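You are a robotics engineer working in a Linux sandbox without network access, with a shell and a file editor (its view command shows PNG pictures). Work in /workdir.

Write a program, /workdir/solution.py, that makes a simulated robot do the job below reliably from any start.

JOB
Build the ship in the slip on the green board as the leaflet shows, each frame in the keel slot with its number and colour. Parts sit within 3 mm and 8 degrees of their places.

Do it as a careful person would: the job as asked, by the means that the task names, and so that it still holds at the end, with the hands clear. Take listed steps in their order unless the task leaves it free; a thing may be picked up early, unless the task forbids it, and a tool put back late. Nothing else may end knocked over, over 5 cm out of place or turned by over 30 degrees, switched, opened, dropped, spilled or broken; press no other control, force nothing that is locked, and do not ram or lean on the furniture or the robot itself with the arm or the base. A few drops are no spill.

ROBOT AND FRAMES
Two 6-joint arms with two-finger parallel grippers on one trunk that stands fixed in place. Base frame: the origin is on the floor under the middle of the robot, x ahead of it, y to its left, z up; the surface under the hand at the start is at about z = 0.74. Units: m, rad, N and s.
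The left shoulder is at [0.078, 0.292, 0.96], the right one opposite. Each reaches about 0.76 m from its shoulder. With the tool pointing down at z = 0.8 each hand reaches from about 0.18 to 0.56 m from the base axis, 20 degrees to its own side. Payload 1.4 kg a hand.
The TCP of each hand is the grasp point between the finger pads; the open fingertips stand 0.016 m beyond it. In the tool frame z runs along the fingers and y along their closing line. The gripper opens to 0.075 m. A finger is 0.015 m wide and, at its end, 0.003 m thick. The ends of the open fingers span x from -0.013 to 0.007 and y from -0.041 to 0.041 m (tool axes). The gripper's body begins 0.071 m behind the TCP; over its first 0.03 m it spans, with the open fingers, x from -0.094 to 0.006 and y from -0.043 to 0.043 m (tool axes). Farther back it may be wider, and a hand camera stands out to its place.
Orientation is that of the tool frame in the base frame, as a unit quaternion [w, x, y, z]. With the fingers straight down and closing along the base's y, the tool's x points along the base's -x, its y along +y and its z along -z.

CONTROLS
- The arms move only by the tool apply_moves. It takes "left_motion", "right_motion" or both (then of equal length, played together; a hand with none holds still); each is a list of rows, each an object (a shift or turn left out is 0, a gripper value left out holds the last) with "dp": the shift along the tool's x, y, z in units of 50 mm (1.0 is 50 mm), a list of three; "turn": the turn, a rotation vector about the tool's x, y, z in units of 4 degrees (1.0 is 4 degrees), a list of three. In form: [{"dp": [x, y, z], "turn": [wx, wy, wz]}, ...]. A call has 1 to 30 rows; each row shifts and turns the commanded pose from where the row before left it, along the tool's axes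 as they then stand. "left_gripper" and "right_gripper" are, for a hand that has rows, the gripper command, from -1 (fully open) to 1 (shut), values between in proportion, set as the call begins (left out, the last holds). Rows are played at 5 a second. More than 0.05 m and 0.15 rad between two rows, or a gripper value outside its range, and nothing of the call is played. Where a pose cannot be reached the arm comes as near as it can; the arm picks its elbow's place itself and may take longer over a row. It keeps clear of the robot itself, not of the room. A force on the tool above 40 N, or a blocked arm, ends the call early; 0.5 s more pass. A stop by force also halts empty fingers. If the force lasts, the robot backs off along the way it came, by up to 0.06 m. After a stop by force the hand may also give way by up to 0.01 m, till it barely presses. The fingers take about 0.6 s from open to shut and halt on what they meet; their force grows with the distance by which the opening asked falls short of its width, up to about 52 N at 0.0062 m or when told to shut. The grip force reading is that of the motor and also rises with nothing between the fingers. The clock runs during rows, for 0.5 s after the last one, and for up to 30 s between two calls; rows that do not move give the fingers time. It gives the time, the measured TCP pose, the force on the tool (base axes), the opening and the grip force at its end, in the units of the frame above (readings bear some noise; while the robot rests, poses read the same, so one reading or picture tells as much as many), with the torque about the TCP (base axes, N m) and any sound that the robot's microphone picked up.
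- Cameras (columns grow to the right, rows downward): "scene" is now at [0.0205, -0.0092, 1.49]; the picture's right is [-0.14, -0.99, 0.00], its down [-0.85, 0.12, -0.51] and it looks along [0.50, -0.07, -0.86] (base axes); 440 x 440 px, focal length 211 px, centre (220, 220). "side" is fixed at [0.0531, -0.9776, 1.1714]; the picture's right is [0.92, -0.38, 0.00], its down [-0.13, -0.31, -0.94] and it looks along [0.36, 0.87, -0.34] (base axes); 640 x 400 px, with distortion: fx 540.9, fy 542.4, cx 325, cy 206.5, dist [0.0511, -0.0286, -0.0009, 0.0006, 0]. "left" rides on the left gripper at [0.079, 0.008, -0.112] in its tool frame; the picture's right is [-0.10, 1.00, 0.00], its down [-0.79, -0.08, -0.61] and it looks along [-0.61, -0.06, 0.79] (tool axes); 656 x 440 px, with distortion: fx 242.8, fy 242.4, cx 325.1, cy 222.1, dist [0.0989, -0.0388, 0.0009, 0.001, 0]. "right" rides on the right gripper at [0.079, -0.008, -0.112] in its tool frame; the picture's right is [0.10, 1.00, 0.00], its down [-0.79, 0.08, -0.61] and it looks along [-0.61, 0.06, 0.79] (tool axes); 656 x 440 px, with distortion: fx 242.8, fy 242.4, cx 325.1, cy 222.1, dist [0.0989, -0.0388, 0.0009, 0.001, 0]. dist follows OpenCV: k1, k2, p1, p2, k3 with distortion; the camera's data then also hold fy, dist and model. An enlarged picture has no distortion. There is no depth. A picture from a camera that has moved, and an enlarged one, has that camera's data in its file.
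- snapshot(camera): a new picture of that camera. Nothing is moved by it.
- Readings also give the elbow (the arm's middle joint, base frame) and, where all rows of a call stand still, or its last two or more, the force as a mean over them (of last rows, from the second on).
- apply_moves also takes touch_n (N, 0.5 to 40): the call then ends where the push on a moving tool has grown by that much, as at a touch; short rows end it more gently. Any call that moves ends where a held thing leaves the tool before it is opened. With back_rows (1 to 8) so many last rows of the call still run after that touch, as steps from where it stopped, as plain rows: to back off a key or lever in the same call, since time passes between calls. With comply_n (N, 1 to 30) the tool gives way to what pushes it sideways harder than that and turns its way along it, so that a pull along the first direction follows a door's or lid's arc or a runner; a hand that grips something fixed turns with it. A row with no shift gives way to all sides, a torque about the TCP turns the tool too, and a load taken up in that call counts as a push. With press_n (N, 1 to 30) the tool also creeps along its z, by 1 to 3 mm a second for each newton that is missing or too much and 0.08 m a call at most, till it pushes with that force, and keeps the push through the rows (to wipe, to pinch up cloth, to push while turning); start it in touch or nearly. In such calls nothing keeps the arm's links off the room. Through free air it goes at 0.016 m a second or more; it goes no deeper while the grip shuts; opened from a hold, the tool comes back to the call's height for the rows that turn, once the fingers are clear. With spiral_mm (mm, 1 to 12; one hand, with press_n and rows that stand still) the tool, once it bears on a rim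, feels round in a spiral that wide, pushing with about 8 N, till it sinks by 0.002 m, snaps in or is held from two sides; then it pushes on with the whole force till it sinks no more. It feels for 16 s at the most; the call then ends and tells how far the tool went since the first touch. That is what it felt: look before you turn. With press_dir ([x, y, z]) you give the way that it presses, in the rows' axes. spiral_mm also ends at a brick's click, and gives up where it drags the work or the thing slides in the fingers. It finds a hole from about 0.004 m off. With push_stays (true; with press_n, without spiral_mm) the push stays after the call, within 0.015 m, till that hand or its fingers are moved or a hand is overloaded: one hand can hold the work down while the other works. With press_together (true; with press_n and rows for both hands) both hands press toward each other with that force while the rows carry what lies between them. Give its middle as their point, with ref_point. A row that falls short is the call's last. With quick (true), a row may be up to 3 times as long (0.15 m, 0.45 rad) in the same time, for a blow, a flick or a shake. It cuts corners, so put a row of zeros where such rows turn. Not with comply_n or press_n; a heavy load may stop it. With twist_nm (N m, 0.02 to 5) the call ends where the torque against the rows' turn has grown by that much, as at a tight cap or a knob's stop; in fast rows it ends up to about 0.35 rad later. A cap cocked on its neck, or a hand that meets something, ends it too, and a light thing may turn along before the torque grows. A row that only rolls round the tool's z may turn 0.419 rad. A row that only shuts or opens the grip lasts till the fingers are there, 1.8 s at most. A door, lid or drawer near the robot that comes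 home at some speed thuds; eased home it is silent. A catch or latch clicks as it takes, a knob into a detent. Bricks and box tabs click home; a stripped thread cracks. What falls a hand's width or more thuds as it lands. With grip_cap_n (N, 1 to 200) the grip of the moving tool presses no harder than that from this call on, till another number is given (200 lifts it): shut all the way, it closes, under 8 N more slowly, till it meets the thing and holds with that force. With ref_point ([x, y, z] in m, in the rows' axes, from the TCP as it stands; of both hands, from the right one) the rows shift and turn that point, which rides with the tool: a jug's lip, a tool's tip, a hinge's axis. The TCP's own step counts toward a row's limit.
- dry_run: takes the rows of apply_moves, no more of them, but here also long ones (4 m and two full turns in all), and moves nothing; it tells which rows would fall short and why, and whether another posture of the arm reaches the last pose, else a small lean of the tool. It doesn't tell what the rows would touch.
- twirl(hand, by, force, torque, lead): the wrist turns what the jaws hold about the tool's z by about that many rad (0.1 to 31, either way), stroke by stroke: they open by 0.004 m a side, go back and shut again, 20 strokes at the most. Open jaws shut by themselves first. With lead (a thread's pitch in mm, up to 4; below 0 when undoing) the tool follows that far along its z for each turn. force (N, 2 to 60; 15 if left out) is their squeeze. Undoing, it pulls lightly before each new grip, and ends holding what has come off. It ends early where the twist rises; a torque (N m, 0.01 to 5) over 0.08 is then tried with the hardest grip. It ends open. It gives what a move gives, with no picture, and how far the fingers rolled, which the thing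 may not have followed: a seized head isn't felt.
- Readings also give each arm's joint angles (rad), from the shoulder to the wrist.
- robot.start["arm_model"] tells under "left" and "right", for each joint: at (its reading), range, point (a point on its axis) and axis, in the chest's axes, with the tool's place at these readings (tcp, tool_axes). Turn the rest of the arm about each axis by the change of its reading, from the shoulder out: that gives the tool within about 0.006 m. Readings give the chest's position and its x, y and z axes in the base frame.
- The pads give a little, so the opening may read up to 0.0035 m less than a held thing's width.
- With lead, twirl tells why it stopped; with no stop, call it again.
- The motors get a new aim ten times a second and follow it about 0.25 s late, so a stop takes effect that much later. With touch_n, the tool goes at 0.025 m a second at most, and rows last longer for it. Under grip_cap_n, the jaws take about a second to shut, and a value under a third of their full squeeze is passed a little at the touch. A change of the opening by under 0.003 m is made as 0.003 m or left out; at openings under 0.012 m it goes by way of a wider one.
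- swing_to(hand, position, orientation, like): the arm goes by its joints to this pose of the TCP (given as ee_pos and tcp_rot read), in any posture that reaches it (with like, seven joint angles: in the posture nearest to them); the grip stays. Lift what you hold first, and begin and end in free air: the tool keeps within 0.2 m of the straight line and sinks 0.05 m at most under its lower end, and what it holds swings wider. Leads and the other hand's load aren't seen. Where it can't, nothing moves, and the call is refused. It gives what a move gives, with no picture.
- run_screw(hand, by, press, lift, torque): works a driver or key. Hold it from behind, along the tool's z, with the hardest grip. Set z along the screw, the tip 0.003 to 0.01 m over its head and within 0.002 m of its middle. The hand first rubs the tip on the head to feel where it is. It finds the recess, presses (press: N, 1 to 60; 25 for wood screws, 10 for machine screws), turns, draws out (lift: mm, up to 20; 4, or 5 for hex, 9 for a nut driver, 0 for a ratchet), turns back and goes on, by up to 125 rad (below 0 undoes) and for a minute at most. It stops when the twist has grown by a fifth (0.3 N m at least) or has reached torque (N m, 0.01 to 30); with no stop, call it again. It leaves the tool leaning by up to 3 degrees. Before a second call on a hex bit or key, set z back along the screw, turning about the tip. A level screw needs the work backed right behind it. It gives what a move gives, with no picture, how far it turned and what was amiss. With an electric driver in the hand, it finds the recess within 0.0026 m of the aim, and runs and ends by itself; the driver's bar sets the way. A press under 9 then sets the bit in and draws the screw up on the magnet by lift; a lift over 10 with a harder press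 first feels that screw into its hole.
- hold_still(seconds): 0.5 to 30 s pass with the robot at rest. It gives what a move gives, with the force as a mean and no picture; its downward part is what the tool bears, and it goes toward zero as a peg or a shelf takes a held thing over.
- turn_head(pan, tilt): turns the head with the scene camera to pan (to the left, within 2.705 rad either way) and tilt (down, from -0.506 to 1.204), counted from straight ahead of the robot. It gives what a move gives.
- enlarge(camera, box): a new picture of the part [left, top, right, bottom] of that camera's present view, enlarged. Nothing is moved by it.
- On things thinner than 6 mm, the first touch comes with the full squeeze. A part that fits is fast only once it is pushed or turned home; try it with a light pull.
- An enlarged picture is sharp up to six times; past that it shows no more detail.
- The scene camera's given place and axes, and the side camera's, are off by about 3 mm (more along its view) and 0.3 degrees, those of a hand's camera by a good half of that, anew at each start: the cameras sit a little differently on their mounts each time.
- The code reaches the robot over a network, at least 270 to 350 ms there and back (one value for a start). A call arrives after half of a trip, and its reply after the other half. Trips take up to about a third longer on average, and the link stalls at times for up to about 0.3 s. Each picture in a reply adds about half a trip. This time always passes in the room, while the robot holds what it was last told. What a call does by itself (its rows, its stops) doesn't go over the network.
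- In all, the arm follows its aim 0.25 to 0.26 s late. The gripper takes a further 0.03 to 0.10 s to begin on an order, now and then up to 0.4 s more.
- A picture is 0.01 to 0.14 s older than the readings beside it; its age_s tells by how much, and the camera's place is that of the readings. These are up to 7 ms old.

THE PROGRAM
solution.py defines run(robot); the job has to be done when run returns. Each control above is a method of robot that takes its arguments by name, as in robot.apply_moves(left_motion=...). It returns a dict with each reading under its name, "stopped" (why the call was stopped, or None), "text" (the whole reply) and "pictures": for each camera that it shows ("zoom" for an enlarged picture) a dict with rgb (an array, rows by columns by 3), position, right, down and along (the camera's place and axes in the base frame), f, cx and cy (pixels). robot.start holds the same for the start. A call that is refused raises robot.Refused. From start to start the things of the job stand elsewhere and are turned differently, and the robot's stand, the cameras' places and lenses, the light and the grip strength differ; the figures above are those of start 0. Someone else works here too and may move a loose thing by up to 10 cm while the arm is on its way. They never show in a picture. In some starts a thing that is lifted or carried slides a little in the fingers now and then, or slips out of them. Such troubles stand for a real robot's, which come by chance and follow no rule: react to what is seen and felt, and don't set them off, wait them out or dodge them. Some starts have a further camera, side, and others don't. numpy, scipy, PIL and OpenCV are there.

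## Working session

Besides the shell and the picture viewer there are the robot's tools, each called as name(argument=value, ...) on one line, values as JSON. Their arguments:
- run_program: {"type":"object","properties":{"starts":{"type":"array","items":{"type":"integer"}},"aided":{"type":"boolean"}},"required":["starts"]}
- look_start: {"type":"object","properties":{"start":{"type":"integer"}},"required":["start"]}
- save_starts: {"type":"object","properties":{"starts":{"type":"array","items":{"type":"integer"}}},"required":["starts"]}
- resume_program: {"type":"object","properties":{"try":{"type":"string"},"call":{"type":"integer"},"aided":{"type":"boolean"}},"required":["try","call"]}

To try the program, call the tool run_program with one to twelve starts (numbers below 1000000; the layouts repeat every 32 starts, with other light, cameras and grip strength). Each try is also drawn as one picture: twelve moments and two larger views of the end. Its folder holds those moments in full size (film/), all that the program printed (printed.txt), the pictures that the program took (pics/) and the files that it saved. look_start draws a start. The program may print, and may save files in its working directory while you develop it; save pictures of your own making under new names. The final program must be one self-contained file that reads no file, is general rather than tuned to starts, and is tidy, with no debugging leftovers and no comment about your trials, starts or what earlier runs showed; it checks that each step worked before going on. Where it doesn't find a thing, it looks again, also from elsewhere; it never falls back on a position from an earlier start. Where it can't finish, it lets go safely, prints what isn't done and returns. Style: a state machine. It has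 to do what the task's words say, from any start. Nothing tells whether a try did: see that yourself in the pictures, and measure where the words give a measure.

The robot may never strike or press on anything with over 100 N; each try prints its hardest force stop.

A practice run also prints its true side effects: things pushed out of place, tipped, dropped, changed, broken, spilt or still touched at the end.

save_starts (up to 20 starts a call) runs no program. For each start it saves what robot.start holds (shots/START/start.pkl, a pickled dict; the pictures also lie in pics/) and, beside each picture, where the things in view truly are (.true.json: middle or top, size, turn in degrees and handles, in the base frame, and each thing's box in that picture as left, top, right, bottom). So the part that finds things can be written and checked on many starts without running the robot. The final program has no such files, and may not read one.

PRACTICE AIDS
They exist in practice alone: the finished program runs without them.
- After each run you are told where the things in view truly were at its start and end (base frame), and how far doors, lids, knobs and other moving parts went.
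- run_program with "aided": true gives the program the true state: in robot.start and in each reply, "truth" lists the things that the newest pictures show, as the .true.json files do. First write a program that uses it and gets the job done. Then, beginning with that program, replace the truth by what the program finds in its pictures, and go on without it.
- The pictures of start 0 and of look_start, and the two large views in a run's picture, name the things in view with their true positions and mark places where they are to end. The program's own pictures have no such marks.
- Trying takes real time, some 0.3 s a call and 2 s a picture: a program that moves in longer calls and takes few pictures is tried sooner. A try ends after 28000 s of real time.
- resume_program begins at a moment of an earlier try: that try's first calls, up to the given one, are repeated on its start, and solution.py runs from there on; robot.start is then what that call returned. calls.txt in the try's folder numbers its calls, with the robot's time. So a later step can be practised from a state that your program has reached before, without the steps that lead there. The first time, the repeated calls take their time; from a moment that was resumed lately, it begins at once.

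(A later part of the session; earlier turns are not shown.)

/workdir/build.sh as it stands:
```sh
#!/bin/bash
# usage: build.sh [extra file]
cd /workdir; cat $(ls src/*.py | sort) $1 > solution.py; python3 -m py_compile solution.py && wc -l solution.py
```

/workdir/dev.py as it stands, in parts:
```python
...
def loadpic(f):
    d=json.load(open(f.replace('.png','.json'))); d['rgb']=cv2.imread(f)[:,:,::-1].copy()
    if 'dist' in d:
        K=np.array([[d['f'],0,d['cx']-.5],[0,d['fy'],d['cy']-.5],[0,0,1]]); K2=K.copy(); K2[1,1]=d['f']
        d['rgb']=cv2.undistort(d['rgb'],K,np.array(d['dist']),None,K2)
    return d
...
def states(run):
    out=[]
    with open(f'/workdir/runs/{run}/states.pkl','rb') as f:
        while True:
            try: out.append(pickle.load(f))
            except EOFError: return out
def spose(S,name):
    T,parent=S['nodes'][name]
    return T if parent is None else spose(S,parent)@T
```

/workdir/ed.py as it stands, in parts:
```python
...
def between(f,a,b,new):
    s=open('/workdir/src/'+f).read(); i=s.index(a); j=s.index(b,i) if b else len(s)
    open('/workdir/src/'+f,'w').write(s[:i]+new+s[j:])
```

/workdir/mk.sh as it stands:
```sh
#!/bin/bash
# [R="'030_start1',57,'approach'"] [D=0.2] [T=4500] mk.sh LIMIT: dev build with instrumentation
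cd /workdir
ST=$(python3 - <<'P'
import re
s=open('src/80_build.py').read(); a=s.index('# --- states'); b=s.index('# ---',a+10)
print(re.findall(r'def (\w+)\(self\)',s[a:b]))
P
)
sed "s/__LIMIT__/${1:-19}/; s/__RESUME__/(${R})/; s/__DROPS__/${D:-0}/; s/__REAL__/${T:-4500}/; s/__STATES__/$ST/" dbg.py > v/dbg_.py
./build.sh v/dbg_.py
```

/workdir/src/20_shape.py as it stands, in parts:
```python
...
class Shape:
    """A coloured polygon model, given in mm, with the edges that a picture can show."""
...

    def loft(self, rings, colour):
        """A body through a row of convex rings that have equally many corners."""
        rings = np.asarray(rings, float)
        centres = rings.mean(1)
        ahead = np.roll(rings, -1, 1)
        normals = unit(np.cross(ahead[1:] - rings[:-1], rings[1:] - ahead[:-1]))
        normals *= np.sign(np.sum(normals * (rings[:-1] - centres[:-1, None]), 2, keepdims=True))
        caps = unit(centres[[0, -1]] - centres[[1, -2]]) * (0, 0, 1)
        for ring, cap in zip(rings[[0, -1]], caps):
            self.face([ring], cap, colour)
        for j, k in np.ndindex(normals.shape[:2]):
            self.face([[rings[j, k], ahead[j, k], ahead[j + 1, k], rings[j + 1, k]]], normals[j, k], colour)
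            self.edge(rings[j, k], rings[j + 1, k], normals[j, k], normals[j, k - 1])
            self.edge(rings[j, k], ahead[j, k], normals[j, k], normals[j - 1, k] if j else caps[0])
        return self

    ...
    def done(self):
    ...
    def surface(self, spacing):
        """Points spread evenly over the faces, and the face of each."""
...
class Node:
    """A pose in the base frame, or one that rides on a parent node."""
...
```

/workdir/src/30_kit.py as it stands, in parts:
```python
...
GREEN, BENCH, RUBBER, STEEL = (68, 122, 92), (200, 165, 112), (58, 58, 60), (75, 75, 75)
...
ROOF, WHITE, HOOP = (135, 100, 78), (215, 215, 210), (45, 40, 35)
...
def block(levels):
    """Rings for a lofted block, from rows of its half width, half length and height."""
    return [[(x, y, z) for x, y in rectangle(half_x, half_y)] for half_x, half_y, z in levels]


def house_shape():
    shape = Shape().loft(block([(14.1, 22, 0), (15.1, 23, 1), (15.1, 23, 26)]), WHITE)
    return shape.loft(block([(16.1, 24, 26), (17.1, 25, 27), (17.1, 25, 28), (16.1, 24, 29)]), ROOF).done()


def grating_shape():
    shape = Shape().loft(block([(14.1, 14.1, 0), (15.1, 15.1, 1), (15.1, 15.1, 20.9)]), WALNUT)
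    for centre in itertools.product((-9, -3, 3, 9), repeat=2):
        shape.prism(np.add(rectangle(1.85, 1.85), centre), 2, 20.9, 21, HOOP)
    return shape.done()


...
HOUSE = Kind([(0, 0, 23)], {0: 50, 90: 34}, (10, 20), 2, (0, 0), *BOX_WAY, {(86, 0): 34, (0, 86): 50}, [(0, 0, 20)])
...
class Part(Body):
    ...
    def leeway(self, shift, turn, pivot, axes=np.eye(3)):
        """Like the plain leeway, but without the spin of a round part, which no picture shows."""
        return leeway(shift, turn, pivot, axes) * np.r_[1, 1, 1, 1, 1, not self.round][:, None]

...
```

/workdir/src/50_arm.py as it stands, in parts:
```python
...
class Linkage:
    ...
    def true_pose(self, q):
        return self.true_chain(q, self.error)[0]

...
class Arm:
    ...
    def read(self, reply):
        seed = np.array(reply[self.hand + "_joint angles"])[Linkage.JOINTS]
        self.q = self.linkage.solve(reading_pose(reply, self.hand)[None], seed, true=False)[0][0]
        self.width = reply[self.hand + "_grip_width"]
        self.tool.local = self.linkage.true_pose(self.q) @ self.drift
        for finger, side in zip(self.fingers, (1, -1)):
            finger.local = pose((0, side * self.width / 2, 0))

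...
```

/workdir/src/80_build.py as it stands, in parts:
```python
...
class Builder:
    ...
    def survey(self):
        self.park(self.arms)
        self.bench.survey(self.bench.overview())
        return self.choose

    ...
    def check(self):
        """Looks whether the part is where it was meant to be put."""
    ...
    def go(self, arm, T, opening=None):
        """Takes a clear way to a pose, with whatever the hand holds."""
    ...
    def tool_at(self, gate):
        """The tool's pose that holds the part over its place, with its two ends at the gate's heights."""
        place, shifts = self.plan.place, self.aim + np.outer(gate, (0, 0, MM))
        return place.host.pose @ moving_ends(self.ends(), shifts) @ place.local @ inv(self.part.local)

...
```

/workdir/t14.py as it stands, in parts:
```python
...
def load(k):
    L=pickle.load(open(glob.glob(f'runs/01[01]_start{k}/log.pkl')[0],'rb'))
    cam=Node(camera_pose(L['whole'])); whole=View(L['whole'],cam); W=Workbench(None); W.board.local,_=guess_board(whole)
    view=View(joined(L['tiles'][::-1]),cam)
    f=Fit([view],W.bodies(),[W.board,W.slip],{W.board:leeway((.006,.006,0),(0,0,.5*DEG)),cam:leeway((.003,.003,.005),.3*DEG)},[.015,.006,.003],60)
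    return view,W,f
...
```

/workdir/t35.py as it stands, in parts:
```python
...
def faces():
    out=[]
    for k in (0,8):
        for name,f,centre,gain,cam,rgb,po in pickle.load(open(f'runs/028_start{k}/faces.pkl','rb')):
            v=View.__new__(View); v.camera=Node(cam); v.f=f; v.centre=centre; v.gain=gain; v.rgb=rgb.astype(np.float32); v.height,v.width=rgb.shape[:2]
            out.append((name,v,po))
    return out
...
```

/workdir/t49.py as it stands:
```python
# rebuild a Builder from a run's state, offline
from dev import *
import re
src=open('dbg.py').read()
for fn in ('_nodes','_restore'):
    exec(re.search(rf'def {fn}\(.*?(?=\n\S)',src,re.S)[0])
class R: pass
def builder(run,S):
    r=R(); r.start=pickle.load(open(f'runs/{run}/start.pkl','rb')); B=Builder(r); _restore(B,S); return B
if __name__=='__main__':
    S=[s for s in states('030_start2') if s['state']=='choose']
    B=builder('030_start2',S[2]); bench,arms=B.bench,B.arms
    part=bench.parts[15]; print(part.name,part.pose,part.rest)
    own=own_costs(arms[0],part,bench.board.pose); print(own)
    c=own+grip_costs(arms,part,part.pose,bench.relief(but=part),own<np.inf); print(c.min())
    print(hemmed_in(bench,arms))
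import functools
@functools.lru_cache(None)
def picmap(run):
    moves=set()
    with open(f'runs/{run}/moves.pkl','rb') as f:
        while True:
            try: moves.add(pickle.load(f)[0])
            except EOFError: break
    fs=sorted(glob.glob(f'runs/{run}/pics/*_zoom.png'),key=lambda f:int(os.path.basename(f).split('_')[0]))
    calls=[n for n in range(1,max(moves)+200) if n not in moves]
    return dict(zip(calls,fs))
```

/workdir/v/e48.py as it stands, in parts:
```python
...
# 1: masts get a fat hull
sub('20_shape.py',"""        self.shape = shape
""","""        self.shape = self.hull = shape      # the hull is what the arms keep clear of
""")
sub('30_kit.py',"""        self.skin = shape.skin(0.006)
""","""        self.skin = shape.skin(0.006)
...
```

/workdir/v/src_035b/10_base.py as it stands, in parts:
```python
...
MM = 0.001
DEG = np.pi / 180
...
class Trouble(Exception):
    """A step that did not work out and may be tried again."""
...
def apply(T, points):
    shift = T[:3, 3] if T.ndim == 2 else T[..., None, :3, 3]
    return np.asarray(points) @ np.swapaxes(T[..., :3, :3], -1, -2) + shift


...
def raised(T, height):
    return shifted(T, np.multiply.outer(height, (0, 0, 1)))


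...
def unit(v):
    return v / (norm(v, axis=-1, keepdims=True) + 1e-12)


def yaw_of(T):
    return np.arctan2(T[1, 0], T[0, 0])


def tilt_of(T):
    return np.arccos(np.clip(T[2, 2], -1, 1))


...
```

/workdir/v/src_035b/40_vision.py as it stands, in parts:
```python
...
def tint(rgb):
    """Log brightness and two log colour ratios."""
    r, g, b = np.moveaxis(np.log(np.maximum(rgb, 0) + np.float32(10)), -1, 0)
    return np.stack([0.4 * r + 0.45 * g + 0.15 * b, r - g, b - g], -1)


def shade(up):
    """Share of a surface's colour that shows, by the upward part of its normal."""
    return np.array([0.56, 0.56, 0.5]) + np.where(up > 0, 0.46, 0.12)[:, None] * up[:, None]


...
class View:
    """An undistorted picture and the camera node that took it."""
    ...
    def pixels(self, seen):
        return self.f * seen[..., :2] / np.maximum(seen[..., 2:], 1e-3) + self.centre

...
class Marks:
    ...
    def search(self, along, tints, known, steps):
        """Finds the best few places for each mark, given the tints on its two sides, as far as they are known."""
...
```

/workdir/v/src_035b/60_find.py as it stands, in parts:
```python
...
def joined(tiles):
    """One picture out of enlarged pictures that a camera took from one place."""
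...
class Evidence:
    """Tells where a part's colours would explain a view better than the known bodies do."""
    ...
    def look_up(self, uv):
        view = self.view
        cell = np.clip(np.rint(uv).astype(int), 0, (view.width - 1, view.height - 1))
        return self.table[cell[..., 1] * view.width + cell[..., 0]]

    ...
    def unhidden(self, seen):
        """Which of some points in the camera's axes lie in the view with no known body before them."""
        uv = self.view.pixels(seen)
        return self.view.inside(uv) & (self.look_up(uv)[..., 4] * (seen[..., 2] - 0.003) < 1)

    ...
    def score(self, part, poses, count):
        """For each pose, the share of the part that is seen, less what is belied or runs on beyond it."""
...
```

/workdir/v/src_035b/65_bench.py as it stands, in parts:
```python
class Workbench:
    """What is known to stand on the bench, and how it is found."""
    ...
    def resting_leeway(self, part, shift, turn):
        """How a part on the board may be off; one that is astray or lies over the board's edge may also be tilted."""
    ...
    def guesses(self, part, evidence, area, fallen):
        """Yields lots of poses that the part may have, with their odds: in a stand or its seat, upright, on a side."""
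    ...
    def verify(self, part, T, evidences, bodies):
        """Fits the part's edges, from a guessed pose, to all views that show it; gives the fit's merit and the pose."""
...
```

View /workdir/v/a.png

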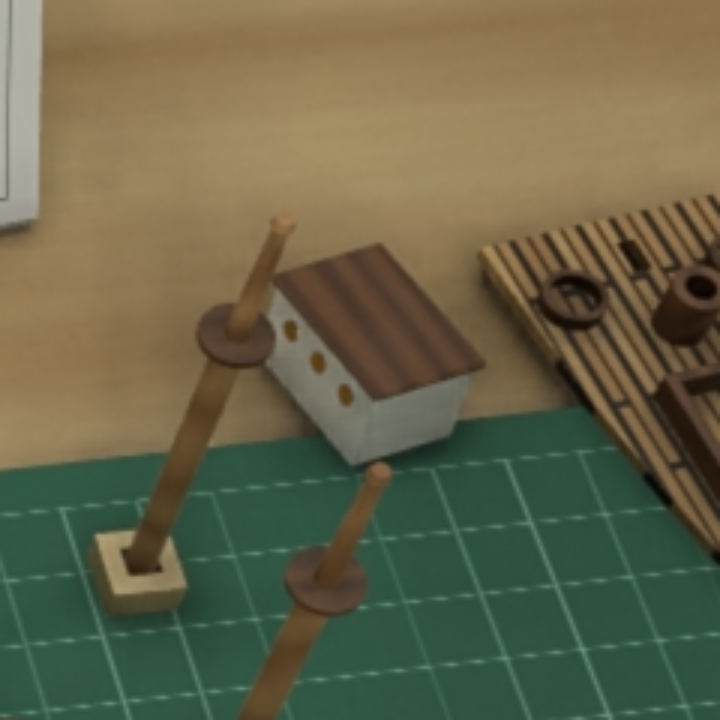

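```bash
cd /workdir; cat > t65.py <<'EOF'
from t49 import *
run=sys.argv[1]; SS=states(run); pm=picmap(run)
a,b=next((a,b) for a,b in zip(SS,SS[1:]) if a['state']=='survey')
pics=[loadpic(pm[n]) for n in range(a['calls']+1,b['calls']+1) if n in pm]
tiles=[p for p in pics if p['f']>1000]
B=builder(run,b); W=B.bench
view=View(joined(tiles),W.head)
part=W.parts[12]
last=next(s for s in SS if s['state']=='grasp' and s['part']=='deckhouse'); Tt=spose(last,'deckhouse')
print('true',apply(Tt,part.shape.middle)/MM,yaw_of(Tt)/DEG,tilt_of(Tt)/DEG,'local',apply(inv(W.board.pose)@Tt,part.shape.middle)/MM)
bodies=W.bodies(but=part); ev=Evidence(view,bodies)
print('score at truth',ev.score(part,Tt[None],2000))
print('verify at truth',W.verify(part,Tt,[ev],bodies)[0])
for rep in range(3):
  part.merit=0
  for odds,poses in W.guesses(part,ev,W.WHOLE,False):
    for T in poses:
        sc=ev.score(part,T[None],2000)[0]; m,T2=W.verify(part,T,[ev],bodies)
        print(rep,apply(T,part.shape.middle)/MM,round(yaw_of(T)/DEG),f'score {sc:.2f} merit {m:.2f}',apply(T2,part.shape.middle)/MM,round(yaw_of(T2)/DEG),round(tilt_of(T2)/DEG), f'{ev.score(part,T2[None],2000)[0]:.2f}')
EOF
python3 t65.py 035_start31
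```

```text
true [ 558.21 -403.17  757.46] -76.54433447622843 7.6914797098357095 local [ 139.27 -266.75   12.46]
score at truth [0.1]
verify at truth 0.9868673850379456
0 [602.86  59.67 754.5 ] -176 score 0.22 merit 0.00 [607.02  59.86 756.06] -174 0 0.30
0 [609.03  35.05 754.5 ] -33 score 0.25 merit 0.00 [607.59  35.28 753.91] -32 0 0.23
0 [604.26  37.44 754.5 ] 28 score 0.17 merit 0.00 [604.48  36.95 754.58] 26 0 0.18
0 [600.86  53.62 754.5 ] 40 score 0.15 merit 0.00 [600.76  56.79 754.63] 39 0 0.15
0 [604.75  60.06 754.5 ] 85 score 0.13 merit 0.00 [610.06  58.88 756.49] 94 0 0.19
1 [604.27  57.49 754.5 ] -3 score 0.28 merit 0.00 [603.82  60.28 754.35] 4 0 0.26
1 [607.33  59.78 754.5 ] 22 score 0.29 merit 0.00 [608.02  60.22 754.8 ] 7 0 0.31
1 [609.02  29.32 754.5 ] -30 score 0.27 merit 0.00 [609.92  28.52 754.81] -29 0 0.27
1 [600.48   0.84 754.5 ] -32 score 0.11 merit 0.00 [603.86   4.09 756.  ] -30 0 0.07
1 [608.05  62.26 754.5 ] -22 score 0.25 merit 0.00 [610.58  58.32 755.27] -20 0 0.29
2 [606.58  62.1  754.5 ] -173 score 0.28 merit 0.00 [607.96  60.05 754.86] -174 0 0.30
2 [608.18  50.35 754.5 ] -23 score 0.30 merit 0.00 [609.76  49.69 755.19] -19 0 0.28
2 [607.29  61.14 754.5 ] -131 score 0.23 merit 0.00 [607.84  58.18 754.53] -133 0 0.26
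2 [605.43  51.8  754.5 ] -110 score 0.15 merit 0.00 [604.26  50.14 753.95] -113 0 0.13
2 [605.89  60.47 754.5 ] -71 score 0.17 merit 0.00 [610.36  59.15 755.93] -81 0 0.21
```

```bash
cd /workdir; cat > t66.py <<'EOF'
exec(open('t65.py').read().split("for rep in")[0])
self=ev; poses=Tt[None]; shape=part.shape; pick=np.arange(len(part.faces))
normals = shape.normals[part.faces[pick]]
colours = tint(shape.colours[part.faces[pick]] * shade(normals @ poses[0, 2, :3])).astype(np.float32)
T = (inv(view.camera.pose) @ poses).astype(np.float32)
seen, middle = apply(T, part.surface[pick].astype(np.float32)), apply(T, shape.middle[None])
facing = np.maximum(-unit(middle) @ T[:, :3, :3] @ normals.T, 0)[:, 0]
gains = self.gains(view.pixels(seen), colours) * self.unhidden(seen); row=self.look_up(view.pixels(seen))[0]
for f in np.unique(part.faces):
    k=(part.faces==f)&(facing[0]>0)
    if k.sum()>3: print(f,shape.normals[f],shape.colours[f],k.sum(),'facing',facing[0,k].mean().round(2),'gain',gains[0,k].mean().round(2),'seen',np.median(row[k,:3],0),'expected',colours[k][0],'usual',np.median(row[k,3]).round(2))
angles = np.arange(12) * np.pi / 6
ring = 0.55 * norm(shape.high - shape.low) * np.c_[np.cos(angles), np.sin(angles), np.zeros(12)]
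print(np.maximum(self.gains(view.pixels(middle + ring), colours.mean(0)), 0), view.gain, tint(np.float32(BENCH)))
EOF
python3 t66.py 035_start31
```

```text
true [ 558.21 -403.17  757.46] -76.54433447622843 7.6914797098357095 local [ 139.27 -266.75   12.46]
score at truth [0.1]
verify at truth 0.9868673850379456
1 [0. 0. 1.] [215. 215. 210.] 247 facing 0.66 gain -0.99 seen [ 4.67  0.26 -0.35] expected [ 5.42  0.   -0.08] usual 0.4
6 [ 0. -1.  0.] [215. 215. 210.] 120 facing 0.53 gain 0.97 seen [ 5.05 -0.04 -0.2 ] expected [ 4.95  0.   -0.12] usual -1.83
9 [-1.  0.  0.] [215. 215. 210.] 200 facing 0.54 gain 0.39 seen [ 5.09  0.02 -0.22] expected [ 4.87  0.   -0.12] usual 0.35
11 [0. 0. 1.] [135. 100.  78.] 260 facing 0.66 gain 0.61 seen [ 4.68  0.26 -0.35] expected [ 4.78  0.28 -0.28] usual 0.39
16 [ 0. -1.  0.] [135. 100.  78.] 15 facing 0.53 gain -0.11 seen [ 4.74  0.08 -0.26] expected [ 4.34  0.26 -0.29] usual 0.45
21 [0.71 0.   0.71] [135. 100.  78.] 21 facing 0.09 gain 0.18 seen [ 4.77  0.21 -0.39] expected [ 4.64  0.27 -0.28] usual 1.36
22 [0.   0.71 0.71] [135. 100.  78.] 14 facing 0.1 gain -0.31 seen [ 4.91  0.19 -0.4 ] expected [ 4.61  0.27 -0.28] usual 2.36
23 [-0.71  0.    0.71] [135. 100.  78.] 20 facing 0.85 gain 0.42 seen [ 4.62  0.2  -0.32] expected [ 4.66  0.27 -0.28] usual 0.95
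[[0. 0. 0. 0. 0. 0. 0. 0. 0. 0. 0. 0.]] [0.73 0.72 0.79] [ 5.18  0.18 -0.36]
```

```bash
cd /workdir; cat > v/e49.py <<'EOF'
import sys; sys.path.insert(0,'.'); from ed import *
sub('20_shape.py','''    def loft(self, rings, colour):
        """A body through a row of convex rings that have equally many corners."""
        rings = np.asarray(rings, float)
''','''    def loft(self, rings, colours):
        """A body through a row of convex rings that have equally many corners."""
        rings, colours = np.asarray(rings, float), np.broadcast_to(colours, (len(rings) - 1, 3))
''')
sub('20_shape.py','''        for ring, cap in zip(rings[[0, -1]], caps):
''','''        for ring, cap, colour in zip(rings[[0, -1]], caps, colours[[0, -1]]):
''')
sub('20_shape.py',"rings[j + 1, k]]], normals[j, k], colour)","rings[j + 1, k]]], normals[j, k], colours[j])")
between('30_kit.py',"    shape = Shape().loft(block([(14.1, 22, 0)","\n\ndef grating_shape","""    walls = [(14.1, 22, 0), (15.1, 23, 1), (15.1, 23, 25.9)]
    roof = [(16.1, 24, 26), (17.1, 25, 27), (17.1, 25, 28), (16.1, 24, 29)]
    return Shape().loft(block(walls + roof), [WHITE] * 2 + [ROOF] * 4).done()
""")
EOF
python3 v/e49.py; python3 t65.py 035_start31 | head -8
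cat > t67.py <<'EOF'
# finder regression on the first overview of the latest run of each layout
from t49 import *
NUM='one two three four five six seven eight nine'.split()
NAMES={'keel':'plywood keel','aft deck':'aft deck','fore deck':'fore deck','deckhouse':'white deckhouse','grating':'cargo grating','capstan':'brass capstan',**{f'frame {i+1}':f'number {n} frame' for i,n in enumerate(NUM)}}
def first_view(k):
    for r in sorted((r for n in (k,k+32) for r in glob.glob(f'runs/*_start{n}') if os.path.exists(r+'/states.pkl')),reverse=True):
        run=os.path.basename(r); SS=states(run)
        if SS and SS[0]['state']=='prepare' and SS[0]['calls']==0 and len(SS)>2 and SS[1]['state']=='survey': break
    a,b=SS[1:3]; pm=picmap(run)
    tiles=[p for p in (loadpic(pm[n]) for n in range(a['calls']+1,b['calls']+1) if n in pm) if p['f']>900]
    W=Workbench(None); W.board.local=spose(b,'board'); W.head=Node(b['head'])
    return run,W,View(joined(tiles),W.head)
if __name__=='__main__':
  for k in map(int,sys.argv[1:]):
    t0=time.time(); run,W,view=first_view(k); out=[]
    tr={t['name']:t for f in glob.glob(f'shots/{k}/pics/*.true.json') for t in json.load(open(f))['things']}
    W.survey(view)
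    off=W.parts[0].middle-tr['plywood keel']['centre']
    for p in W.parts:
        m=p.merit; t=tr.get(NAMES.get(p.name)); err=norm(p.middle-t['centre']-off)*1000 if t else 0
        if (m<1.3 and not (p.stubby and m>1.18)) or err>3.5 or tilt_of(p.pose)>.1 or p.name=='deckhouse': out.append(f"{p.name}:{m:.2f}"+(f'({err:.0f}mm)' if err>3.5 and m else '')+(f' tilt{tilt_of(p.pose)/DEG:.0f}' if tilt_of(p.pose)>.1 else '')+';')
    print(k,run,f'{time.time()-t0:.0f}s',' '.join(out),flush=True)
EOF
export OMP_NUM_THREADS=1 OPENBLAS_NUM_THREADS=1
(python3 t67.py $(seq 0 2 30) > v/r1.txt 2>&1 &) ; timeout 500 python3 t67.py $(seq 1 2 31) > v/r2.txt 2>&1; sleep 20; cat v/r1.txt v/r2.txt
```

```text
true [ 558.21 -403.17  757.46] -76.54433447622843 7.6914797098357095 local [ 139.27 -266.75   12.46]
score at truth [0.55]
verify at truth 1.316522455695644
0 [ 558.57 -405.96  754.5 ] 113 score 0.45 merit 1.36 [ 560.26 -405.08  754.67] 104 7 0.54
0 [ 560.5  -404.89  754.5 ] 92 score 0.41 merit 1.29 [ 560.48 -405.33  754.38] 104 7 0.53
0 [ 561.89 -406.23  754.5 ] 52 score 0.32 merit 0.00 [ 562.33 -404.69  754.2 ] 53 3 0.24
0 [ 558.34 -409.95  754.5 ] 142 score 0.34 merit 0.00 [ 559.87 -409.15  754.6 ] 140 4 0.28
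0 [ 558.57 -413.17  754.5 ] 5 score 0.30 merit 0.74 [ 555.48 -415.55  753.82] 13 7 0.29
Traceback (most recent call last):
  File "/workdir/t67.py", line 15, in <module>
    t0=time.time(); run,W,view=first_view(k); out=[]
                               ~~~~~~~~~~^^^
  File "/workdir/t67.py", line 9, in first_view
    a,b=SS[1:3]; pm=picmap(run)
        ^^
UnboundLocalError: cannot access local variable 'SS' where it is not associated with a value
Traceback (most recent call last):
  File "/workdir/t67.py", line 15, in <module>
    t0=time.time(); run,W,view=first_view(k); out=[]
                               ~~~~~~~~~~^^^
  File "/workdir/t67.py", line 9, in first_view
    a,b=SS[1:3]; pm=picmap(run)
        ^^
UnboundLocalError: cannot access local variable 'SS' where it is not associated with a value
```

```bash
cd /workdir; for k in $(seq 0 31); do echo -n "$k: "; ls -d runs/*_start$k runs/*_start$((k+32)) 2>/dev/null | while read d; do [ -f $d/states.pkl ] && echo -n "$(basename $d) "; done; echo; done | tr '\n' ';'; echo; python3 - <<'EOF'
import re
s=open('/workdir/t67.py').read()
s=s.replace("def first_view(k):\n","def first_view(k):\n    SS=None\n").replace("    a,b=SS[1:3]","    if SS is None:\n        from t14 import load\n        view,W,f=load(k); return 'old',W,view\n    a,b=SS[1:3]")
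s=s.replace("        from t14 import load\n        view,W,f=load(k)","        exec(re.search(r'def load\\(.*?(?=\\nif )',open('t14.py').read(),re.S)[0],globals())\n        view,W,f=load(k)")
open('/workdir/t67.py','w').write(s)
EOF
export OMP_NUM_THREADS=1 OPENBLAS_NUM_THREADS=1
(python3 t67.py $(seq 0 2 30) > v/r1.txt 2>&1 &) ; timeout 500 python3 t67.py $(seq 1 2 31) > v/r2.txt 2>&1; sleep 20; cat v/r1.txt v/r2.txt
```

```text
0: ;1: ;2: 030_start2 035_start34 ;3: 030_start3 ;4: ;5: 030_start5 ;6: ;7: 030_start7 ;8: 030_start8 035_start40 ;9: 030_start9 ;10: 030_start10 035_start42 ;11: 030_start11 ;12: 030_start12 ;13: 030_start13 035_start45 ;14: 030_start14 ;15: 030_start15 ;16: 031_start16 035_start48 ;17: 031_start17 ;18: 031_start18 ;19: 031_start19 033_start19 034_start19 ;20: 031_start20 ;21: 031_start21 ;22: 031_start22 ;23: 031_start23 035_start55 ;24: 031_start24 035_start56 ;25: 031_start25 035_start57 ;26: 031_start26 ;27: 031_start27 ;28: 035_start28 ;29: 035_start29 ;30: 035_start30 ;31: 035_start31 ;
0 old 28s aft deck:1.23; deckhouse:1.50;
2 035_start34 36s deckhouse:1.56; near cask:1.06 tilt90;
4 old 22s aft deck:1.12(4mm); fore deck:1.05(5mm); deckhouse:1.48;
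6 old 20s aft deck:1.13; deckhouse:1.66; fore mast:1.30;
8 035_start40 21s aft deck:1.29; deckhouse:1.59;
10 035_start42 30s aft deck:1.11(5mm); fore deck:1.11; deckhouse:1.69; grating:1.66(4mm) tilt13;
12 030_start12 23s fore deck:1.25; deckhouse:1.74; grating:1.79(4mm) tilt10; capstan:1.19(4mm);
14 030_start14 29s fore deck:1.12; deckhouse:1.71; near cask:1.09;
16 035_start48 31s fore deck:1.26; deckhouse:1.00;
18 031_start18 24s deckhouse:1.52;
20 031_start20 24s aft deck:1.28; deckhouse:1.72; capstan:1.19(4mm);
22 031_start22 22s deckhouse:1.80; capstan:1.19(4mm);
24 035_start56 33s aft deck:0.92(7mm); deckhouse:1.64; near cask:0.00;
26 031_start26 24s fore deck:1.29; deckhouse:1.79;
28 035_start28 27s aft deck:1.20(4mm); deckhouse:1.74;
30 035_start30 28s aft deck:1.19; deckhouse:1.53(4mm) tilt7;
24 150s [early near cask L64/-60 to [ 0.34 -0.05  0.75] [0. 1. 0.]] 71s keel:R1/7 f1:L4/21 f2:L2/28 f3:L3/14 f4:L2/28 f5:L4/21 f6:L2/28 f7:L6/28 f8:L2/35 f9:L4/42 aft deck:R2/14 fore deck:R2/7 deckhouse:R10/28 grating:R4/7 far cask:L5/28 near cask:R56/60>R22/-47 capstan:R7/-7 aft mast:R2/21 fore mast:R1/14
26 9s 3s keel:R3/28 f1:L2/35 f2:L2/28 f3:L2/28 f4:L2/35 f5:L2/35 f6:L3/42 f7:L3/49 f8:L4/49 f9:L10/56 aft deck:R8/28 fore deck:R5/14 deckhouse:R7/42 grating:R6/-14 far cask:L6/35 near cask:R5/28 capstan:R5/-0 aft mast:R4/35 fore mast:R3/35
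30 12s 2s keel:L4/28 f1:L2/35 f2:L2/28 f3:L2/28 f4:L2/28 f5:L2/28 f6:L2/35 f7:L2/35 f8:L3/42 f9:L4/49 aft deck:R26/42>L6/21 fore deck:R8/-7 deckhouse:R8/49 grating:R8/-21 far cask:R7/35 near cask:L5/21 capstan:R7/35 aft mast:R4/42 fore mast:R3/35
1 old 30s aft deck:1.02(6mm); deckhouse:1.72; grating:1.55(4mm) tilt13;
3 030_start3 32s deckhouse:1.51;
5 030_start5 21s aft deck:1.28; deckhouse:1.60;
7 030_start7 26s deckhouse:0.00;
9 030_start9 25s aft deck:1.22; deckhouse:1.59;
11 030_start11 28s deckhouse:1.77; near cask:1.08;
13 035_start45 24s deckhouse:1.55 tilt11; grating:1.60(4mm) tilt8;
15 030_start15 28s aft deck:1.20; fore deck:1.22; deckhouse:1.80; grating:1.79(4mm) tilt11;
17 031_start17 28s aft deck:1.22; deckhouse:1.62 tilt14; grating:1.59(4mm) tilt12; capstan:1.08;
19 031_start19 36s aft deck:1.15(6mm); deckhouse:1.68; grating:1.77 tilt12; near cask:1.08; capstan:1.15;
21 031_start21 32s frame 1:1.28; aft deck:1.12(5mm); deckhouse:1.66 tilt10; grating:1.41 tilt14; fore mast:1.08;
23 035_start55 32s aft deck:1.20; deckhouse:1.76; grating:1.79 tilt11; capstan:1.16 tilt90;
25 035_start57 29s deckhouse:1.75; capstan:1.19 tilt90;
27 031_start27 24s deckhouse:1.73; grating:1.79(4mm) tilt10;
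29 035_start29 27s fore deck:0.95(4mm) tilt6; deckhouse:1.77;
31 035_start31 26s deckhouse:1.33(5mm) tilt7;
```

```bash
cd /workdir; cat > v/e50.py <<'EOF'
import sys; sys.path.insert(0,'.'); from ed import *
between('80_build.py',"        if part.parent is self.bench.board:\n            leeways","        support, part.local = max(results, key=lambda result: result[0])\n        return support > 0.35",'''        if part.parent is self.bench.board:
            basis, scales = self.bench.resting_leeway(part, shift, np.clip(1.5 * shift / part.size, 1 * DEG, 5 * DEG)), [1]
        else:
            turn = np.clip(2 * shift / norm(part.shape.high - part.shape.low), 1.5 * DEG, 4 * DEG)
            basis, scales = part.leeway(0.7 * shift, turn, np.zeros(3)), [1, 3]
            if part.kind is HOUSE:          # seen from its end, it would fit nearly as well farther along the line of sight
                scales.insert(0, 0.35)
        results = []
        for scale in scales:
            part.local = expected
            support = self.look(views, {part: scale * basis}, max(2 + 2 * scale, 4) * shift).support([part], views)[0]
            results.append((support - 0.06 * len(results), part.local))
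            if support > 0.6:
                break
''')
EOF
cat > t68.py <<'EOF'
# replay the check state on recorded pictures
from t49 import *
class Fake:
    def __init__(s,start,files): s.start,s.files=start,list(files)
    def enlarge(s,**k):
        if not s.files: raise Trouble('no picture')
        return {'pictures':{'zoom':loadpic(s.files.pop(0))}}
name=sys.argv[1]; lift=float(sys.argv[2])*MM
for r in sorted(sum((glob.glob(f'runs/{p}') for p in sys.argv[3:]),[])):
    run=os.path.basename(r)
    if not os.path.exists(r+'/states.pkl'): continue
    SS=states(run); pm=picmap(run)
    for a,b in zip(SS,SS[1:]):
        if a['state']=='check' and a['part']==name and a['plan'][4][0]!='board':
            B=builder(run,a); fake=Fake(B.robot.start,[pm[n] for n in range(a['calls']+1,b['calls']+1) if n in pm])
            for arm in B.arms: arm.robot=fake
            if lift: B.plan=B.plan._replace(place=B.plan.place._replace(local=raised(B.plan.place.local,-lift))); B.part.seat=B.plan.place.local
            sup=[]; l0=B.look
            def look(views,subj,reach=0): f=l0(views,subj,reach); sup.append(round(f.support([B.part],views)[0],2)); globals()['d']=(B.part.local-B.plan.place.local)[:3,3]/MM; return f
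            B.look=look
            try: out=B.check().__name__
            except Trouble as e: out=str(e)
            print(run,a['calls'],'was',b['state'],'now',out,np.array(sup),d,flush=True)
EOF
export OMP_NUM_THREADS=1 OPENBLAS_NUM_THREADS=1
python3 t68.py deckhouse 0 '035_*' '031_*' > v/r1.txt 2>&1; python3 v/e50.py;  python3 t68.py deckhouse 0 '035_*' '031_*' > v/r2.txt 2>&1; paste v/r1.txt <(cut -d' ' -f5- v/r2.txt); python3 t68.py deckhouse 9 '035_*'
```

```text
031_start17 489 was recover now choose [0.64] [-1.13  0.25  0.98]	now choose [0.67] [-0.81 -0.15  0.41]
031_start17 503 was choose now choose [0.9] [-0.78  0.14  0.18]	now choose [0.88] [-0.2   0.14  0.18]
031_start18 486 was choose now choose [0.7] [0.42 0.48 0.  ]	now choose [0.73] [0.18 0.37 0.07]
031_start19 453 was choose now choose [0.86] [-0.28 -0.17  0.12]	now choose [0.87] [-0.02 -0.19  0.07]
031_start20 439 was choose now choose [0.95] [-0.14 -0.09 -0.01]	now choose [0.95] [-0.07 -0.18  0.02]
031_start21 471 was choose now choose [0.84] [-0.17 -0.16  0.02]	now choose [0.84] [-0.1  -0.15 -0.04]
031_start22 458 was choose now choose [0.91] [-0.11 -0.24  0.28]	now choose [0.91] [-0.05 -0.21  0.14]
031_start23 517 was choose now choose [0.83] [0.48 1.19 2.05]	now choose [0.79] [ 0.09  0.08 -0.05]
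031_start24 495 was choose now choose [0.91] [-0.24  0.23  0.11]	now choose [0.91] [-0.01  0.15  0.11]
031_start25 426 was choose now choose [0.92] [-0.02 -0.23  0.07]	now choose [0.92] [ 0.   -0.2   0.04]
031_start26 400 was choose now choose [0.87] [-0.28 -0.13  0.06]	now choose [0.86] [-0.14 -0.1   0.05]
031_start27 589 was choose now choose [0.85] [-0.53 -0.14  0.26]	now choose [0.84] [-0.22 -0.11  0.14]
035_start28 484 was recover now the deckhouse sits 4.5 mm and 0.9 degrees off [0.8] [ 0.2  -1.96  4.06]	now choose [0.72] [ 0.48 -0.14  0.54]
035_start29 449 was recover now the deckhouse sits 4.6 mm and 0.7 degrees off [0.81] [0.39 2.4  3.86]	now choose [0.7] [-0.16  0.05  0.02]
035_start29 462 was choose now choose [0.86] [-0.75  0.21  0.09]	now choose [0.86] [-0.29  0.15  0.06]
035_start30 483 was choose now choose [0.95] [ 0.08 -0.12 -0.14]	now choose [0.96] [ 0.08 -0.08 -0.06]
035_start31 763 was choose now choose [0.86] [-0.24 -0.84  0.22]	now choose [0.85] [-0.21 -0.33  0.01]
035_start34 496 was choose now choose [0.9] [-0.08 -0.31  0.12]	now choose [0.9] [-0.03 -0.23  0.09]
035_start40 447 was choose now choose [0.78] [-0.15 -0.01 -0.19]	now choose [0.79] [-0.13 -0.1  -0.09]
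035_start42 521 was choose now choose [0.94] [-0.3   0.02  0.01]	now choose [0.94] [-0.13  0.02 -0.01]
035_start55 498 was recover now the deckhouse sits 5.3 mm and 0.8 degrees off [0.79] [0.92 2.78 4.32]	now choose [0.73] [ 0.1   0.09 -0.08]
035_start55 512 was choose now choose [0.84] [-0.53 -0.06  0.2 ]	now choose [0.85] [-0.11 -0.01  0.14]
035_start56 523 was choose now choose [0.87] [-0.18 -0.22  0.2 ]	now choose [0.87] [-0.06 -0.18  0.07]
035_start57 449 was choose now choose [0.72] [-0.13 -0.29  0.16]	now choose [0.72] [-0.01 -0.2   0.14]
035_start28 484 was recover now choose [0.74] [-0.52  1.01  0.73]
035_start29 449 was recover now the deckhouse sits 3.7 mm and 4.3 degrees off [0.21 0.77] [-1.91 -1.68  1.9 ]
035_start29 462 was choose now the deckhouse sits 3.8 mm and 4.8 degrees off [0.13 0.7 ] [1.8  1.43 2.  ]
035_start30 483 was choose now the deckhouse sits 8.3 mm and 2.0 degrees off [0.24 0.27 0.95] [-0.36 -0.01  8.32]
035_start31 763 was choose now the deckhouse sits 9.3 mm and 1.0 degrees off [0.24 0.24 0.85] [-0.21 -1.03  9.24]
035_start34 496 was choose now the deckhouse sits 8.7 mm and 1.4 degrees off [0.22 0.21 0.9 ] [-0.53 -0.4   8.74]
035_start40 447 was choose now choose [0.64] [-0.82  0.72  0.41]
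035_start42 521 was choose now the deckhouse sits 8.4 mm and 1.9 degrees off [0.22 0.23 0.94] [-0.91  0.27  8.39]
035_start55 498 was recover now the deckhouse sits 3.6 mm and 4.1 degrees off [0.19 0.76] [-1.59 -1.75  1.9 ]
035_start55 512 was choose now the deckhouse sits 3.7 mm and 5.5 degrees off [0.14 0.69] [1.76 1.17 1.81]
035_start56 523 was choose now the deckhouse sits 3.9 mm and 5.8 degrees off [0.12 0.69] [ 1.97 -1.5   1.52]
035_start57 449 was choose now the deckhouse sits 9.0 mm and 1.1 degrees off [0.14 0.18 0.74] [-0.37 -0.34  8.96]
```

```bash
cd /workdir; cat > t69.py <<'EOF'
# heights of the carried part's lowest point over the bench along the planned carries
from t49 import *
for run in sys.argv[1:]:
    SS=states(run); out=[]
    for a in SS:
        if a['state']=='carry':
            B=builder(run,a); arm,part=B.arm,B.part; B.aim=np.zeros((2,3)); got=[]
            arm.travel=lambda path,*x: got.append(path)
            t0=time.time(); B.go(arm,raised(B.tool_at(B.plan.place.gates[0]),0.012))
            T=arm.linkage.true_pose(got[0]); P=apply(T@part.local,part.skin); low=(P[...,2].min(1)-0.745)/MM; mid=P.mean(1)
            out.append(f"{part.name}:{low[0]:.0f}/{low.max():.0f}/{low[-1]:.0f} L{norm(np.diff(mid,axis=0),axis=1).sum()/MM:.0f}({norm(mid[0]-mid[-1])/MM:.0f}) x{mid[:,0].min()/MM:.0f}")
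    print(run,' | '.join(out),flush=True)
EOF
export OMP_NUM_THREADS=1 OPENBLAS_NUM_THREADS=1
python3 t69.py 035_start45 035_start29 035_start40; grep -n 'STOP' -B3 -A3 runs/035_start45/log.txt | cut -c1-200 | head -30; grep -h 'left the tool' runs/03[015]_*/printed.txt | wc -l;  ls -d runs/03[015]_* | wc -l; grep  'left the tool' runs/03[015]_*/printed.txt | cut -c1-60
```

```text
035_start45 keel:27/48/45 L157(143) x378 | frame 1:30/100/92 L323(264) x414 | frame 2:27/118/92 L338(231) x518 | frame 3:31/120/92 L324(237) x414 | frame 4:26/117/92 L493(378) x519 | frame 5:31/123/92 L531(417) x414 | frame 6:27/120/92 L418(303) x518 | frame 7:31/132/92 L510(389) x414 | frame 8:29/107/92 L560(450) x519 | frame 9:31/121/92 L471(344) x495 | aft deck:26/129/18 L482(269) x353 | aft deck:29/126/99 L400(300) x383
035_start29 keel:28/45/45 L146(144) x327 | frame 1:30/92/92 L308(264) x365 | frame 2:27/117/92 L338(230) x468 | frame 3:30/117/92 L322(236) x362 | frame 4:27/107/92 L470(379) x462 | frame 5:31/116/92 L527(419) x364 | frame 6:27/119/92 L417(302) x468 | frame 7:32/134/92 L494(388) x365 | frame 8:28/105/92 L551(450) x469 | frame 9:29/109/92 L437(345) x469 | aft deck:18/160/99 L601(431) x468 | fore deck:24/165/99 L590(392) x398 | deckhouse:31/127/104 L303(207) x283 | grating:31/121/104 L497(340) x332 | far cask:33/134/100 L354(249) x271 | near cask:26/133/100 L332(210) x443 | capstan:33/121/100 L336(258) x306 | aft mast:29/160/111 L387(248) x468 | fore mast:26/141/111 L335(164) x469
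035_start40 keel:30/45/45 L145(143) x282 | frame 1:31/111/92 L330(263) x320 | frame 2:29/108/92 L313(232) x423 | frame 3:31/109/92 L315(232) x323 | frame 4:30/114/92 L481(381) x423 | frame 5:30/88/27 L254(138) x321 | frame 5:29/118/92 L328(286) x319 | frame 6:25/118/92 L391(301) x394 | frame 7:29/133/92 L500(386) x323 | frame 8:28/42/27 L119(95) x459 | frame 8:24/116/92 L484(359) x377 | frame 9:25/118/92 L391(342) x424 | aft deck:22/188/99 L652(476) x424 | fore deck:29/180/99 L632(300) x292 | deckhouse:33/142/104 L442(330) x218 | grating:33/139/104 L441(324) x241 | far cask:24/114/100 L211(131) x448 | near cask:19/139/100 L448(297) x399 | capstan:27/157/100 L510(387) x233 | aft mast:27/141/111 L317(248) x426 | fore mast:27/130/111 L254(162) x421
358-   f162 v2 tool[-0.2 -0.1  0.4][ 0. -0. -0.] st 0.77/337 | aft deck 0.83/474 [-0.  -0.5  0.2][-0.1 -0.  -0. ] head 0.41/193
359-   f163 v2 tool[0. 0. 0.][ 0. -0.  0.] st 0.76/333 | aft deck 0.83/471 [-0.  -0.5  0.2][-0.1 -0.  -0. ] head 0.41/199
360-[376 t=831 real=1396 cpu=163] carry aft deck
361:   STOP stopped in row 6 (right hand): the held thing left the tool; the commanded pose is now the measured one
362-   EXC Trouble('the right arm was stopped: stopped in row 6 (right hand): the held thing left the tool; the commanded pose is now the measured one')
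363-[377 t=838 real=1402 cpu=163] recover aft deck
364-[379 t=842 real=1405 cpu=163] seek aft deck
3
36
runs/030_start7/printed.txt:carry: the right arm was stopped
runs/035_start45/printed.txt:carry: the right arm was stoppe
runs/035_start55/printed.txt:carry: the right arm was stoppe
```

```bash
cd /workdir; cat > src/00_doc.py <<'EOF'
"""Builds the model ship in its slip: keel, frames 1 to 9, decks, deckhouse and grating, casks and capstan, masts.

The program holds a polygon model of the board and of every part, and fits these to the pictures.
The head's camera finds the parts. A hand's camera then shows where the hand truly is, how the part lies
in it and where its place is, so that the part can be lined up and worked in by small steps.
`Builder`, at the end of this file, is the state machine that runs the job.
"""
EOF
./mk.sh 19; cp -r src v/src_036
```

```text
2349 solution.py
```

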